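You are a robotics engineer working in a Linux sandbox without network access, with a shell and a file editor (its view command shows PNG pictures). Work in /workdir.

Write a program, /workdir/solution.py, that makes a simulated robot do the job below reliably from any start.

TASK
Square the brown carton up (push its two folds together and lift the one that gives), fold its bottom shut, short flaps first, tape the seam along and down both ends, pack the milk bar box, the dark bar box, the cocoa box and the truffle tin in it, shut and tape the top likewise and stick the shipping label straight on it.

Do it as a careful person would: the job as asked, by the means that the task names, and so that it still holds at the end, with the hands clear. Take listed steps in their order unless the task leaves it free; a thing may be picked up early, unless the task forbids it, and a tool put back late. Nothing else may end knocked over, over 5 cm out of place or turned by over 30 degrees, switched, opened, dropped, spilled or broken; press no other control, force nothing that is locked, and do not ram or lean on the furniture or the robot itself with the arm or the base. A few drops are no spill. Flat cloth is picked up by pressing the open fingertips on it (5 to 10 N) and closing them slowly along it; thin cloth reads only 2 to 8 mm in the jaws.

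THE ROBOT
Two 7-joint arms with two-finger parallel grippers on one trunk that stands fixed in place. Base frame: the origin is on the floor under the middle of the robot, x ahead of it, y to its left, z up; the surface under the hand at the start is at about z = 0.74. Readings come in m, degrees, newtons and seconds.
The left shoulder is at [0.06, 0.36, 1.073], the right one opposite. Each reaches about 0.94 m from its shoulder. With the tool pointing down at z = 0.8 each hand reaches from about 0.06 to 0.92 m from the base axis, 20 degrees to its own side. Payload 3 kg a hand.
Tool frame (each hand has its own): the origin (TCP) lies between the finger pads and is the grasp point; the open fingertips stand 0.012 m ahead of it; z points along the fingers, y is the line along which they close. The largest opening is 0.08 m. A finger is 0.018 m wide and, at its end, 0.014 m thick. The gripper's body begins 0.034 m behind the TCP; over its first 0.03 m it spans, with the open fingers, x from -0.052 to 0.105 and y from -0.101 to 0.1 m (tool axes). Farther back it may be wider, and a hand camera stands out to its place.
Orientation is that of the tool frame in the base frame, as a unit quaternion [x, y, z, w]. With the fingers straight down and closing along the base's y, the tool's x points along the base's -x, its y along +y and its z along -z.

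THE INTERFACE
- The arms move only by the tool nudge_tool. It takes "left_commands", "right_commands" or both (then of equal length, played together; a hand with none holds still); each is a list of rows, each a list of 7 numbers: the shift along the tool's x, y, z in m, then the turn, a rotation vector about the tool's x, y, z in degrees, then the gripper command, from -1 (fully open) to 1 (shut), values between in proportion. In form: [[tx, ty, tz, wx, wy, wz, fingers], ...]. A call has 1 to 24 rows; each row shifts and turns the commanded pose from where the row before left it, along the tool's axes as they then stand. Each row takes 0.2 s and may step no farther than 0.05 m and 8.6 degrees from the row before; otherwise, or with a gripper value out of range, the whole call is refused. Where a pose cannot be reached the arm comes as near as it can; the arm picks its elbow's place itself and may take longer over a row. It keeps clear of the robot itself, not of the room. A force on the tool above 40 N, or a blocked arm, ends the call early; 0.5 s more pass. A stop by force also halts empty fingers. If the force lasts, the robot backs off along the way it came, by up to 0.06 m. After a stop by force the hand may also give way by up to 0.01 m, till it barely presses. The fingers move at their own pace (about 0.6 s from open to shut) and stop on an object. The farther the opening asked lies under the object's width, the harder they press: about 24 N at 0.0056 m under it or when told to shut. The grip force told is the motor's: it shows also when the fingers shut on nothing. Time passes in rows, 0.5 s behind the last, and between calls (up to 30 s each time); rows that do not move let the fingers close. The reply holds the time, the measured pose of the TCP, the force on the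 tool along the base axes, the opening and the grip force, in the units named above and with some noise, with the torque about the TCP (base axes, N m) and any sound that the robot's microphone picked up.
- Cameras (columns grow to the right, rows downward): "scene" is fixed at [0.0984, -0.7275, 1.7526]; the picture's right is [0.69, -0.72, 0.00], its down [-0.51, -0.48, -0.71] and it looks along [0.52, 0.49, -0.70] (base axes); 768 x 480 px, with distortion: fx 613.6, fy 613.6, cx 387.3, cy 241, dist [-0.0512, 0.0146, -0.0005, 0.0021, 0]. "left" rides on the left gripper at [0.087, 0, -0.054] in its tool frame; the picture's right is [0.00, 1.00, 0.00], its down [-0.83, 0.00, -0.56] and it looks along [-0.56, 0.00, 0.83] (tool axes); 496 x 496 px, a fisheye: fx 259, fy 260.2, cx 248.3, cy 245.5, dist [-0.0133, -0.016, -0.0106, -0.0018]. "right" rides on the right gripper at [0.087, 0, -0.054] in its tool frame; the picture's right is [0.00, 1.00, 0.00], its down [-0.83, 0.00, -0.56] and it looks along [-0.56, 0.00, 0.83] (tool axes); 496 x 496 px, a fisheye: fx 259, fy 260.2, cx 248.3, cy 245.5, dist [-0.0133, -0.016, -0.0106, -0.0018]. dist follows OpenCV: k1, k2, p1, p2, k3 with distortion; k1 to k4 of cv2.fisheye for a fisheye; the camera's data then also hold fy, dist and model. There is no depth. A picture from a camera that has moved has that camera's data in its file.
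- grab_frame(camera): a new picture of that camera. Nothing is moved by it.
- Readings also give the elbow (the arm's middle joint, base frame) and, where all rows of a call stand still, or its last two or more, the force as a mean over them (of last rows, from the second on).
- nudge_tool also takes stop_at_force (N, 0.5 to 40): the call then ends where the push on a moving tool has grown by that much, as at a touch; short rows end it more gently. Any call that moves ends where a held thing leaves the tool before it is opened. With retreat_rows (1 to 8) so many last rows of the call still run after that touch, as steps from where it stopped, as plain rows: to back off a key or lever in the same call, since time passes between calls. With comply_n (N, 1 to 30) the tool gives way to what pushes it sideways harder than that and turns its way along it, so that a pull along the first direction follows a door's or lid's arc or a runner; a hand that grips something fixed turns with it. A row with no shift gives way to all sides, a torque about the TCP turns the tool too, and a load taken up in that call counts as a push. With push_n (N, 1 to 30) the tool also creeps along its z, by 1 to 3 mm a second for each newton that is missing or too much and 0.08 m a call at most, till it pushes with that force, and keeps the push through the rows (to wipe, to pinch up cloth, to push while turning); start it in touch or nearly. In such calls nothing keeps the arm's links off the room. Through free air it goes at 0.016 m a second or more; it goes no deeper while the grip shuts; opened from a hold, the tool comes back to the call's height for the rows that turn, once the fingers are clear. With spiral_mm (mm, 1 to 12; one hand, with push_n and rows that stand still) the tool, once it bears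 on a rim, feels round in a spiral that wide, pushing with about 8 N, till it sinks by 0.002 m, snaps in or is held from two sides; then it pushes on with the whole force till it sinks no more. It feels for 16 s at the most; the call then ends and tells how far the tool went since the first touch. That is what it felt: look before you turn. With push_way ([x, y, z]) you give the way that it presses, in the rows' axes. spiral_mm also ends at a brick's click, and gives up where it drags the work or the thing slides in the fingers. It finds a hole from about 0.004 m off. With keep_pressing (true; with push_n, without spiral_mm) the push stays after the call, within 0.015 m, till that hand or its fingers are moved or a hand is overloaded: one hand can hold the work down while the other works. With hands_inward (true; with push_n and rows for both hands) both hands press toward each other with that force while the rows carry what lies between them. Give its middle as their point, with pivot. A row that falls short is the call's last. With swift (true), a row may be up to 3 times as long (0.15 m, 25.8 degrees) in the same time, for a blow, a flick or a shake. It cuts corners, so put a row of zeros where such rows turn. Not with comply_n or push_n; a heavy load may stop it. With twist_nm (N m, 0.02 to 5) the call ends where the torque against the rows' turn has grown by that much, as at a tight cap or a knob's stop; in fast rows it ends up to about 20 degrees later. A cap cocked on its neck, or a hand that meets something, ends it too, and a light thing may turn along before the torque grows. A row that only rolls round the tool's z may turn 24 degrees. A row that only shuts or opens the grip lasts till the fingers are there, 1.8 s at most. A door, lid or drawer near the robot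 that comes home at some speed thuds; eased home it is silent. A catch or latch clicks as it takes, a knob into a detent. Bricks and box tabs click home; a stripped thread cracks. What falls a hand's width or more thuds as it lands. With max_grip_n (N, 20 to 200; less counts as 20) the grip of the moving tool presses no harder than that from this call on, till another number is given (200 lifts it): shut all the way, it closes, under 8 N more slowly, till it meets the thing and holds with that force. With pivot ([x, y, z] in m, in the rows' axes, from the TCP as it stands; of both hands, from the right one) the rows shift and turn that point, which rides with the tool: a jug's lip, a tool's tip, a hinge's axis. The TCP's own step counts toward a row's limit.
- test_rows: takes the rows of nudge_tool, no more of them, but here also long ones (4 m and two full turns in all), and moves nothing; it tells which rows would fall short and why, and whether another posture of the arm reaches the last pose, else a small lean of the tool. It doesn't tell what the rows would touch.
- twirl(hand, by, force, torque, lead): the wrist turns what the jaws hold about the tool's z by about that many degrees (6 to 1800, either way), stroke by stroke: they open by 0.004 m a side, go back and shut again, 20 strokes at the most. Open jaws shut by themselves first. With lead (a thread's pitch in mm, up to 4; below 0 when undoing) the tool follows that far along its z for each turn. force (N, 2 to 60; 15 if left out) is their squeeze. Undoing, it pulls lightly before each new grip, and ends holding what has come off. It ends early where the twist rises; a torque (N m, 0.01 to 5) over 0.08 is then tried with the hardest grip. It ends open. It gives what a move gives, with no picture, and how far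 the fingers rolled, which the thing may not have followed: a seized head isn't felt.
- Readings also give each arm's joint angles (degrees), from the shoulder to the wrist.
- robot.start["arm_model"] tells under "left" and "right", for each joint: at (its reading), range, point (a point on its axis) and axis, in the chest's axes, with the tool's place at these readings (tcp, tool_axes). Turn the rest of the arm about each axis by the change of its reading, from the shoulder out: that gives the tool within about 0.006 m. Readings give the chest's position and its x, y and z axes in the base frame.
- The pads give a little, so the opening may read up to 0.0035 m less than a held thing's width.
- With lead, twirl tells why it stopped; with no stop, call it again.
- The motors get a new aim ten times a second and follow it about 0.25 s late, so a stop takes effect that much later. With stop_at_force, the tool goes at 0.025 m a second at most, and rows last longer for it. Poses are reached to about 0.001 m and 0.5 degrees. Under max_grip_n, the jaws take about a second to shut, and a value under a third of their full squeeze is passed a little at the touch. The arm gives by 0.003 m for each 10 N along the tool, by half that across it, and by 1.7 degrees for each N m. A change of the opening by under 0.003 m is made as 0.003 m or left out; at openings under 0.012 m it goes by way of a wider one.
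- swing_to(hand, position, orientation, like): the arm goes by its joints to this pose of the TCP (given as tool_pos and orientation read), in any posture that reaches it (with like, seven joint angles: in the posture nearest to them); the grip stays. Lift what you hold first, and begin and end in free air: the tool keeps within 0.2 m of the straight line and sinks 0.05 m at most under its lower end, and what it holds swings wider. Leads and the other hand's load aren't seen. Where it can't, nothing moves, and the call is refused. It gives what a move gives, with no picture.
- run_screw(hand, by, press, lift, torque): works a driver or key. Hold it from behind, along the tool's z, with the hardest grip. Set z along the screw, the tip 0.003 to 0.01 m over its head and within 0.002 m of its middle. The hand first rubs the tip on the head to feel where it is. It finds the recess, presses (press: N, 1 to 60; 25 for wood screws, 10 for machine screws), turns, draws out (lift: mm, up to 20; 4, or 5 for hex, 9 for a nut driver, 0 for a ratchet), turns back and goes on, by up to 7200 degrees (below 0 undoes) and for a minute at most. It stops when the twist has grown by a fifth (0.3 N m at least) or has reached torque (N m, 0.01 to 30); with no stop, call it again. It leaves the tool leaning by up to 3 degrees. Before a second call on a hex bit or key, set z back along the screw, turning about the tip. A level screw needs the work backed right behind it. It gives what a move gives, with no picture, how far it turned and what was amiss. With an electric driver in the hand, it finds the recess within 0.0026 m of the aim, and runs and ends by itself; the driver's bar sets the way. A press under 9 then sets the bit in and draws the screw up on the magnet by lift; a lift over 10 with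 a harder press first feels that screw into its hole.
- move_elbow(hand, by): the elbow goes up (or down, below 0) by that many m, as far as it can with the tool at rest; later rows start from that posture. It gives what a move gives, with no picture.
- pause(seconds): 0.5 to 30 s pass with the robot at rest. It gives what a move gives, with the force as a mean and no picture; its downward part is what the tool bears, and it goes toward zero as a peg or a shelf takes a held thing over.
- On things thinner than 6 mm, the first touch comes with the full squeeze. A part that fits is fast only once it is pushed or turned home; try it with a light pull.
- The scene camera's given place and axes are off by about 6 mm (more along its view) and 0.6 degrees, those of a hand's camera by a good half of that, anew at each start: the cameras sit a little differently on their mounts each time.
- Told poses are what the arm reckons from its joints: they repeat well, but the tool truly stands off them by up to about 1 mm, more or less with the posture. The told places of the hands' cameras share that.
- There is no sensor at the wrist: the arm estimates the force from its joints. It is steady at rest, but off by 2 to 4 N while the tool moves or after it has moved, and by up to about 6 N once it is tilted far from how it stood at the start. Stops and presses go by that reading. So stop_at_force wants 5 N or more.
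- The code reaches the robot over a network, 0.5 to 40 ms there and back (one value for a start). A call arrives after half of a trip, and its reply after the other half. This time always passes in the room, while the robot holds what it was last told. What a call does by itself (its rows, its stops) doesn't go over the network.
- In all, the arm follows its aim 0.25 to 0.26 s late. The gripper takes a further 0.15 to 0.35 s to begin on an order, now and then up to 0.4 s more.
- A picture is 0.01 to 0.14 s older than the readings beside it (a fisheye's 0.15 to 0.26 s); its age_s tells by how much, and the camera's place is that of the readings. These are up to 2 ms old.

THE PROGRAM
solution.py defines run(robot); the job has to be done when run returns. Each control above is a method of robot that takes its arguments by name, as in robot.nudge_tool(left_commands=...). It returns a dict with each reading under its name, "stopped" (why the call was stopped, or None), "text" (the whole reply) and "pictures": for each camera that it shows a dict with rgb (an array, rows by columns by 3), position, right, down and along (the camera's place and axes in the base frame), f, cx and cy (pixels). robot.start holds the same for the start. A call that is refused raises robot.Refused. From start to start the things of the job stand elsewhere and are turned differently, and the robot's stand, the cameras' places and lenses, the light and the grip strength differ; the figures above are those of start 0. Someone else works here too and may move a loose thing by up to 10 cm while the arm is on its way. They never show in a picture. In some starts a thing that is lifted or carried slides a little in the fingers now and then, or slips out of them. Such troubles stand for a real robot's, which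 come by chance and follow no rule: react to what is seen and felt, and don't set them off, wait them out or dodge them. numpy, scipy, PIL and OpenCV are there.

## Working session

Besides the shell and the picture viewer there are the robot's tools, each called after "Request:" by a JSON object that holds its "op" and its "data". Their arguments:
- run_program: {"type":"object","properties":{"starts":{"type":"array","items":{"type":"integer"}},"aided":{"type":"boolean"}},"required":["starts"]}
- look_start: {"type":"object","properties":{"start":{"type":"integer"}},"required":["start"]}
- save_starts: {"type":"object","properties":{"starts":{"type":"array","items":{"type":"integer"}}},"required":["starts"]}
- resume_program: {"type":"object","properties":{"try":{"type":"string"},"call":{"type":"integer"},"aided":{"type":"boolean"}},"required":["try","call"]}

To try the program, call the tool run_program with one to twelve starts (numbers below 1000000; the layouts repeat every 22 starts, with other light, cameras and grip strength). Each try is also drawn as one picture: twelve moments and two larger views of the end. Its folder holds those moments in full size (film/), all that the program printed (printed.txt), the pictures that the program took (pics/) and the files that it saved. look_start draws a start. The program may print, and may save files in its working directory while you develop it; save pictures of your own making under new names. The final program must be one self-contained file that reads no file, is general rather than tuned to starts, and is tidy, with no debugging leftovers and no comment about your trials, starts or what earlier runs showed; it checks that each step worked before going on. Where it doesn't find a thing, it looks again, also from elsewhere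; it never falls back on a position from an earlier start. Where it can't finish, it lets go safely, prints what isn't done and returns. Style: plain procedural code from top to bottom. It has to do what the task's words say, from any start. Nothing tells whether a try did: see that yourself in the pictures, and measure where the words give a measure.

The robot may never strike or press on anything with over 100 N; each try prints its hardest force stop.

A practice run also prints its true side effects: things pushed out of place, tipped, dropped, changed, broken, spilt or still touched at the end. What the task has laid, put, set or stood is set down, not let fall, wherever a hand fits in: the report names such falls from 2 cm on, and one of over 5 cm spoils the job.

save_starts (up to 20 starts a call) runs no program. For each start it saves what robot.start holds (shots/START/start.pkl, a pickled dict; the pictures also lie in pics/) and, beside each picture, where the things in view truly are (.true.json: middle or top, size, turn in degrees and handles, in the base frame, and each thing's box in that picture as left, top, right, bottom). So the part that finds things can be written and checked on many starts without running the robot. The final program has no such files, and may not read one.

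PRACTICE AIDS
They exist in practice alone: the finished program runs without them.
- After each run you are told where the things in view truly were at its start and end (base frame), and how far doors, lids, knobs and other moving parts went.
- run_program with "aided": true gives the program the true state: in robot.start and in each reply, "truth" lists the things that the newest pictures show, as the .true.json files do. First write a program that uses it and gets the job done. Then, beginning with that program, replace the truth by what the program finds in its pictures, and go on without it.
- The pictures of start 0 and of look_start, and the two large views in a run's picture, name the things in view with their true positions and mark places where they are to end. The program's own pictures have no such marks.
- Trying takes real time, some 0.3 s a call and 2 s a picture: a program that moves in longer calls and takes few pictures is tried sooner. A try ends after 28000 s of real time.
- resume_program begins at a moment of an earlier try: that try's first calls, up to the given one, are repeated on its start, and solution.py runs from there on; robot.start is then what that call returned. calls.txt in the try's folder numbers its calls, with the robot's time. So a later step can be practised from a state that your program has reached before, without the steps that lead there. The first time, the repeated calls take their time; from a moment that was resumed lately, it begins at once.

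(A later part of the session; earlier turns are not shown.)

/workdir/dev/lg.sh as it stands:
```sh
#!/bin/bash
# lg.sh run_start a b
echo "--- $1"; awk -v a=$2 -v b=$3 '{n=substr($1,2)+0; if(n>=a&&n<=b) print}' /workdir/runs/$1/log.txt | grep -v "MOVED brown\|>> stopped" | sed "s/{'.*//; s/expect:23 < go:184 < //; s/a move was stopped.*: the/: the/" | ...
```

Request:
{"op": "resume_program", "data": {"try": "078_start7", "call": 82, "aided": true}}

```text
start 7: the program ran to its end; ended at 153 s after 31 calls; force stops 0; side effects: pk carton right is still touched; pk carton left is still touched; picture: runs/079_start7/film.png
truly, at the start (base frame, m): brown carton middle [0.66, -0.052, 0.742], turned -94.0 degrees; milk bar box middle [0.664, 0.132, 0.758], turned 174.0 degrees; brown carton inside top [0.616, -0.049, 0.818], turned -94.0 degrees; dark bar box middle [0.644, 0.29, 0.758], turned 138.0 degrees; cocoa box middle [0.781, 0.165, 0.758], turned -86.0 degrees; truffle tin middle [0.908, 0.221, 0.758], turned 83.0 degrees; shipping label middle [0.891, 0.073, 0.815], turned -84.0 degrees; brown carton back wall middle [0.649, -0.202, 0.751], turned to 178.0 degrees (shut 90.0, open 0.0); brown carton back bottom flap middle [0.561, -0.196, 0.751], turned to 0.0 degrees (shut 90.0, open 0.0); brown carton back top flap middle [0.738, -0.208, 0.751], turned to 0.0 degrees (shut 90.0, open 0.0); brown carton left wall middle [0.663, -0.017, 0.748], turned to 2.0 degrees (shut 90.0, open 0.0); brown carton front bottom flap middle [0.572, -0.046, 0.742], turned to 0.0 degrees (shut 90.0, open 0.0); brown carton front top flap middle [0.749, -0.059, 0.742], turned to 0.0 degrees (shut 90.0, open 0.0); brown carton left bottom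 flap middle [0.578, -0.011, 0.748], turned to 0.0 degrees (shut 90.0, open 0.0); brown carton left top flap middle [0.747, -0.023, 0.748], turned to 0.0 degrees (shut 90.0, open 0.0); label feeder middle [0.917, 0.076, 0.777], turned -84.0 degrees
truly, at the end (base frame, m): brown carton middle [0.645, -0.203, 0.746], turned -81.0 degrees; milk bar box middle [0.664, 0.132, 0.758], turned 174.0 degrees; dark bar box middle [0.644, 0.29, 0.758], turned 138.0 degrees; cocoa box middle [0.781, 0.165, 0.758], turned -86.0 degrees; truffle tin middle [0.908, 0.221, 0.758], turned 83.0 degrees; shipping label middle [0.891, 0.073, 0.815], turned -84.0 degrees; brown carton left wall middle [0.639, -0.162, 0.774], turned to 20.5 degrees (shut 90.0, open 0.0); brown carton right wall middle [0.672, -0.381, 0.779], turned to 20.5 degrees (shut 90.0, open 0.0); brown carton left top flap middle [0.723, -0.149, 0.774], turned to 0.0 degrees (shut 90.0, open 0.0); brown carton left bottom flap middle [0.555, -0.175, 0.774], turned to 0.0 degrees (shut 90.0, open 0.0); brown carton back wall middle [0.666, -0.34, 0.807], turned to 159.5 degrees (shut 90.0, open 0.0); brown carton right top flap middle [0.756, -0.368, 0.779], turned to -0.0 degrees (shut 90.0, open 0.0); brown carton right bottom flap middle [0.588, -0.394, 0.779], turned to 0.0 degrees (shut 90.0, open 0.0); brown carton front top flap middle [0.733, -0.19, 0.746], turned to 0.0 degrees (shut 90.0, open 0.0); brown carton back top flap middle [0.754, -0.326, 0.807], turned to 0.0 degrees (shut 90.0, open 0.0); brown carton back bottom flap middle [0.578, -0.353, 0.807], turned to 0.0 degrees (shut 90.0, open 0.0)
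truly, parts that move: brown carton back wall turns from 90 (shut) to 0 (open) degrees: 178 at the start, 157.9 to 178 on the way, 159.5 at the end; brown carton back bottom flap turns from 90 (shut) to 0 (open) degrees: 0 at the start, 0 to 0 on the way, 0 at the end; brown carton back top flap turns from 90 (shut) to 0 (open) degrees: 0 at the start, 0 to 0 on the way, 0 at the end; brown carton left wall turns from 90 (shut) to 0 (open) degrees: 2 at the start, 2 to 22.1 on the way, 20.5 at the end; brown carton front bottom flap turns from 90 (shut) to 0 (open) degrees: 0 at the start, 0 to 0.1 on the way, 0.1 at the end; brown carton front top flap turns from 90 (shut) to 0 (open) degrees: 0 at the start, 0 to 0 on the way, 0 at the end; brown carton left bottom flap turns from 90 (shut) to 0 (open) degrees: 0 at the start, 0 to 0 on the way, 0 at the end; brown carton left top flap turns from 90 (shut) to 0 (open) degrees: 0 at the start, 0 to 0 on the way, 0 at the end
The carton is packed, taped and labelled.
```

```bash
cd /workdir; dev/lg.sh 079_start7 0 9999 230
```

```text
--- 079_start7
#61 === step 2 opening the carton t=134
#65 lying (0.645 -0.205 9) e(0.1 0.9 0.1) q0.75 a2
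#68 low L dp[0.3 0.8 0.7] dr[ 0.   0.  -0.2] F[1 4 3]  R dp[-0.3  0.   0.5] dr[ 0.   0.3 -0. ] F[ 2 -1  0]  LW 2.0 tilt 0 [0.645, -0.206, 0.742]
#70 pop L dp[ 5.3 13.2  0.6] dr[ 0.7  0.  -0.3] F[ 1 33 10]  R dp[ -2.4 -17.2   2. ] dr[-0.9  0.3 -0.6] F[  1 -31   0]  LW 2.4 tilt 0 [0.645, -0.207, 0.742]
#72 a4 L dp[ 5.2 13.   0.6] dr[ 0.7  0.  -0.2] F[ 1 32 10]  R dp[ -1.7 -17.3   2.8] dr[-0.9  0.3 -0.4] F[  2 -31   0]  LW 4.9 tilt 0 [0.645, -0.207, 0.742]
#74 a6 L dp[ 5.2 12.7  0.6] dr[ 0.7  0.  -0.3] F[ 1 32 11]  R dp[ -1.8 -17.1   3.1] dr[-0.9  0.3 -0.4] F[  3 -31   1]  LW 7.2 tilt 0 [0.645, -0.207, 0.742]
#76 a9 L dp[ 5.6 12.1  0.6] dr[ 0.7  0.  -0.2] F[ 1 31 10]  R dp[ -1.7 -16.3   3.7] dr[-0.9  0.3 -0.4] F[  2 -31   2]  LW 9.7 tilt 0 [0.645, -0.207, 0.742]
#78 a11 L dp[ 4.6 10.4  0.4] dr[ 0.5 -0.  -0.2] F[ 1 27  9]  R dp[ -1.3 -14.5   3.8] dr[-0.9  0.3 -0.3] F[  0 -27   2]  LW 11.8 tilt 0 [0.645, -0.207, 0.742]
#80 a13 L dp[4.1 8.8 0.4] dr[ 0.3 -0.  -0.1] F[ 1 23  8]  R dp[ -1.  -13.    2.9] dr[-0.7  0.3 -0.3] F[  0 -23   1]  LW 13.7 tilt 0 [0.645, -0.207, 0.742]
#82 a15 L dp[3.3 7.7 0.5] dr[ 0.3 -0.  -0. ] F[ 1 20  7]  R dp[ -0.6 -10.4   2.9] dr[-0.5  0.3 -0.3] F[  0 -20   1]  LW 15.9 tilt 0 [0.645, -0.207, 0.742]
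#84 a17 L dp[3.  6.  0.5] dr[ 0.2 -0.  -0. ] F[ 1 17  6]  R dp[-0.5 -8.8  2.8] dr[-0.5  0.3 -0.2] F[  0 -18   1]  LW 17.9 tilt 0 [0.645, -0.207, 0.742]
#86 a19 L dp[1.9 5.2 0.4] dr[ 0.2 -0.  -0. ] F[ 1 13  5]  R dp[-0.7 -6.4  1.4] dr[-0.4  0.3 -0.2] F[  1 -13   0]  LW 19.7 tilt 0 [0.645, -0.206, 0.742]
#88 a22 L dp[0.8 3.6 0.3] dr[ 0.  0. -0.] F[2 9 5]  R dp[-0.1 -5.   1.1] dr[-0.2  0.3 -0.2] F[ 0 -7  1]  LW 21.7 tilt 0 [0.645, -0.206, 0.742]
#90 a24 L dp[0.9 2.4 0.3] dr[-0.1 -0.1 -0. ] F[1 6 4]  R dp[ 0.1 -3.3  0.7] dr[-0.2  0.3 -0. ] F[ 2 -7  1]  LW 22.1 tilt 1 [0.645, -0.205, 0.743]
#92 a26 L dp[1.2 2.  0.3] dr[-0.1 -0.1 -0. ] F[1 5 4]  R dp[-0.1 -2.4  1.1] dr[-0.1  0.2 -0.2] F[ 2 -6 -2]  LW 20.5 tilt 2 [0.645, -0.203, 0.746]
#92 === step 3 squaring it up t=153
```

```bash
cd /workdir; ls; wc -l src/*.py
```

```text
dev
pics
runs
shots
solution.py
src
start0
tools_show.py
  241 src/core.py
   45 src/devlog.py
   43 src/devrun.py
   48 src/devvision.py
   55 src/dry.py
 1069 src/job.py
   14 src/mk.py
   67 src/truthfind.py
  416 src/vision.py
   27 src/x1.py
   33 src/x2.py
   13 src/x3.py
   21 src/x4.py
   24 src/x5.py
   23 src/x6.py
 2139 total
```

```bash
cd /workdir; cat src/core.py; cat src/mk.py
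```

```text
"""Erect a flat carton, tape its bottom, pack four goods, tape its top and label it."""
import math
import re

import cv2
import numpy as np
from scipy.ndimage import map_coordinates
from scipy.optimize import least_squares
from scipy.spatial.transform import Rotation

X, Y, Z = np.eye(3)
HANDS = ('left', 'right')
TABLE = 0.74
S = {}  # what is known of the robot and of the things on the table


class Trouble(Exception):
    """A step did not go as planned."""


def expect(condition, complaint):
    if not condition:
        raise Trouble(complaint)


# ---------------------------------------------------------------- poses: (place, axes)

def vec(*a):
    return np.array(a, float)


def unit(v):
    return v / np.linalg.norm(v, axis=-1, keepdims=True)


def sin(deg):
    return math.sin(math.radians(deg))


def cos(deg):
    return math.cos(math.radians(deg))


def rot(axis, deg):
    K = np.array([[0, -axis[2], axis[1]], [axis[2], 0, -axis[0]], [-axis[1], axis[0], 0]])
    return np.eye(3) + sin(deg) * K + (1 - cos(deg)) * K @ K


def turn_between(A, B):
    """Rotation vector in degrees, in A's axes, that turns A into B."""
    return np.degrees(Rotation.from_matrix(A.T @ B).as_rotvec())


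def axes(z, y):
    z = unit(z)
    y = unit(y - z * (y @ z))
    return np.column_stack([np.cross(y, z), y, z])


def on(frame, pose):
    return frame[0] + frame[1] @ pose[0], frame[1] @ pose[1]


def shifted(pose, by):
    return pose[0] + by, pose[1]


def backed(pose, by):
    return shifted(pose, -by * pose[1][:, 2])


def at_height(pose, z):
    return vec(pose[0][0], pose[0][1], z), pose[1]


def upright(place, z=TABLE):
    """The frame of a thing at place = (x, y, yaw)."""
    return vec(place[0], place[1], z), rot(Z, place[2])


def blend(a, b, k):
    turn = Rotation.from_rotvec(np.radians(turn_between(a[1], b[1])) * k).as_matrix()
    return a[0] + (b[0] - a[0]) * k, a[1] @ turn


def span(a, b, step):
    return np.linspace(a, b, math.ceil(abs(b - a) / step) + 1)


# ---------------------------------------------------------------- the arms' kinematics

def forward(hand, q):
    """The tool's pose, and the joints' points and axes, at the joint angles q."""
    model = S['model'][hand]
    R, t, points, lines = np.eye(3), S['chest'], [], []
    for angle, point, axis in zip(q - model['at'], model['point'], unit(model['axis'])):
        points.append(R @ point + t)
        lines.append(R @ axis)
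        turn = rot(axis, angle)
        t, R = t + R @ (point - turn @ point), R @ turn
    return (R @ model['tcp'] + t, R @ model['tool_axes'].T), np.array(points), np.array(lines)


def solve(hand, pose, seed, spare=1.0):
    """Joint angles near the seed that reach the pose with room to spare, or None."""
    low, high = S['model'][hand]['range'].T + spare * np.array([(5, 5, 5, 26, 5, 5, 28), (-5, -5, -5, -6, -5, -5, -22)])
    q = np.clip(seed, low, high)
    for _ in range(40):
        (p, R), points, lines = forward(hand, q)
        miss = np.r_[pose[0] - p, 0.3 * Rotation.from_matrix(pose[1] @ R.T).as_rotvec()]
        if np.linalg.norm(miss) < 5e-4:
            return q
        J = np.vstack([np.cross(lines, p - points).T, 0.3 * lines.T])
        for _ in range(2):
            dq = np.degrees(J.T @ np.linalg.solve(J @ J.T + 2e-4 * np.eye(6), miss))
            J = J * ~((dq < 0) & (q <= low) | (dq > 0) & (q >= high))
        q = np.clip(q + dq * min(1, 20 / (np.abs(dq).max() + 1e-9)), low, high)
    return None


def natural(hand, pose):
    """A first guess at the joint angles for a hand that points roughly down."""
    mirror = 1 if hand == 'left' else -1
    reach = pose[0] - S['chest'] - S['model'][hand]['point'][0]
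    bearing = mirror * math.degrees(math.atan2(reach[1], reach[0]))
    roll = mirror * math.degrees(math.atan2(-pose[1][1, 0], -pose[1][0, 0])) - bearing
    return vec(-bearing, 30, 0, 100, 0, 55, (roll + 225) % 360 - 225)


def posture(hand, pose, spare=1.0):
    return solve(hand, pose, natural(hand, pose), spare)


# ---------------------------------------------------------------- moving

def call(name, **arguments):
    """Use one of the robot's controls and note what it tells."""
    try:
        reply = getattr(S['robot'], name)(**arguments)
    except S['robot'].Refused as refusal:
        raise Trouble('%s was refused: %s' % (name, refusal))
    note(reply)
    return reply


def note(reply):
    S['heard'] += ' '.join(re.findall(r'heard:.*', reply['text']))
    if 'left_tool_pos' in reply:
        S['reply'] = reply
        for hand in HANDS:
            S['at'][hand] = vec(*reply[hand + '_tool_pos']), Rotation.from_quat(reply[hand + '_orientation']).as_matrix()
    log_reply(reply)  # DEV


def reading(hand, name):
    return np.array(S['reply']['%s_%s' % (hand, name)])


def go(left=None, right=None, step=0.045, turn=8.0, touch=None):
    """Lead the hands through their lists of poses, in step with each other.

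    With touch (N) the move ends at such a contact; the result tells whether it ran to its end."""
    ways = {hand: [S['aim'][hand]] + list(way) for hand, way in zip(HANDS, (left, right)) if way}
    stations = []
    for leg in zip(*[zip(way, way[1:]) for way in ways.values()]):
        count = max(max(np.linalg.norm(b[0] - a[0]) / step, np.linalg.norm(turn_between(a[1], b[1])) / turn) for a, b in leg)
        count = max(1, math.ceil(count - 1e-6))
        stations += [{hand: blend(a, b, (i + 1) / count) for hand, (a, b) in zip(ways, leg)} for i in range(count)]
    while stations:
        rows = {}
        for hand in ways:
            poses = [S['aim'][hand]] + [station[hand] for station in stations[:24]]
            jaws = float(np.clip(1 - S['jaws'][hand] / 0.04, -1, 1))
            rows[hand + '_commands'] = [[*map(float, a[1].T @ (b[0] - a[0])), *map(float, turn_between(a[1], b[1])), jaws]
                                        for a, b in zip(poses, poses[1:])]
        reply = call('nudge_tool', **rows, **({'stop_at_force': touch} if touch else {}))
        short = re.search(r'out of reach.*?row (\d+)', reply['text'])
        if not reply['stopped'] and not short:
            S['aim'].update(stations[:24][-1])
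            stations = stations[24:]
            continue
        S['aim'].update({hand: S['at'][hand] for hand in ways})
        if reply['stopped']:
            expect(touch and 'as was asked' in reply['stopped'], 'a move was stopped: %s' % reply['stopped'])
            return False
        row = int(short.group(1))
        expect(all(np.linalg.norm(stations[row - 1][hand][0] - S['at'][hand][0]) < 0.012 for hand in ways), 'a pose is out of reach')
        rest = {hand: [station[hand] for station in stations[row:]] for hand in ways}
        return go(**rest, step=step, turn=turn, touch=touch) if stations[row:] else True
    return True


def go_one(hand, *way, **options):
    return go(**{hand: way}, **options)


def go_both(*pairs, **options):
    return go([pair[0] for pair in pairs], [pair[1] for pair in pairs], **options)


def set_jaws(**openings):
    """Open or shut the named hands' jaws where they stand."""
    S['jaws'].update(openings)
    go(**{hand: [S['aim'][hand]] * 4 for hand in openings})


def settle(hand):
    """In free air: make up for what the hand stands off the pose that it was led to."""
    pose, S['aim'][hand] = S['aim'][hand], S['at'][hand]
    if np.linalg.norm(pose[0] - S['at'][hand][0]) > 0.001 or np.linalg.norm(turn_between(pose[1], S['at'][hand][1])) > 0.4:
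        go_one(hand, pose)


def route(hand, pose, like=None):
    """Poses on a straight way to this one that turn the way round that the wrist allows, and the joint angles at its end."""
    goal = posture(hand, pose, 0.4) if like is None else solve(hand, pose, vec(*like), 0.4)
    expect(goal is not None, 'the %s arm cannot reach a pose' % hand)
    q, p = reading(hand, 'joint angles'), S['aim'][hand][0]
    shares = np.linspace(0, 1, 2 + int(np.abs(goal - q).max() / 20))[1:-1]
    return [(p + (pose[0] - p) * k, forward(hand, q + (goal - q) * k)[0][1]) for k in shares] + [pose], goal


def travel(hand, pose, like=None):
    """Go through free air to a pose, and there into the posture planned for it."""
    way, goal = route(hand, pose, like)
    go_one(hand, *way)
    if np.abs(goal - reading(hand, 'joint angles')).max() > (25 if like else 50):
        log('swing', hand, pose[0], reading(hand, 'joint angles').astype(int), goal.astype(int))  # DEV
        reply = call('swing_to', hand=hand, position=pose[0].tolist(), like=goal.tolist(),
                     orientation=Rotation.from_matrix(pose[1]).as_quat().tolist())
        S['aim'][hand] = S['at'][hand]
        expect(not reply['stopped'], 'a swing was stopped: %s' % reply['stopped'])
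    S['aim'][hand] = S['at'][hand]


def camera_pose(target, bearing, tilt, distance):
    """The tool's pose that has its camera look at the target along a bearing, tilted up from straight down."""
    level = rot(Z, bearing)
    along = level @ vec(sin(tilt), 0, -cos(tilt))
    R = axes(along, level @ Y) @ axes(vec(-0.56, 0, 0.83), Y).T
    return target - along * distance - R @ vec(0.087, 0, -0.054), R
"""mk.py truth|vision [last] [run step] [extra.py] : build solution.py"""
import sys,glob,pickle
a=sys.argv[1:]
extra=[x for x in a if x.endswith('.py')]; a=[x for x in a if not x.endswith('.py')]
last=int(a[1]) if len(a)>1 else 99
res=b''
if len(a)>3:
    f=glob.glob('/workdir/runs/%s*/**/state%02d.pkl'%(a[2],int(a[3])),recursive=True)[0]; res=open(f,'rb').read()
    print('resume',f.split('/')[3],'call',pickle.loads(res)[1]['S']['calls']-1)
m=pickle.load(open('/workdir/shots/11/start.pkl','rb'))['arm_model']
src=lambda n:open('/workdir/src/'+n).read()
s=src('core.py')+src('devlog.py')+src('vision.py')+src('job.py')+src('devvision.py')+src('devrun.py')+''.join(src(x) for x in extra)+'\nLAST = %d\nRESUME = %r\nMODEL = %r\n'%(last,res,m)
open('/workdir/solution.py','w').write(s)
compile(s,'s','exec')
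```

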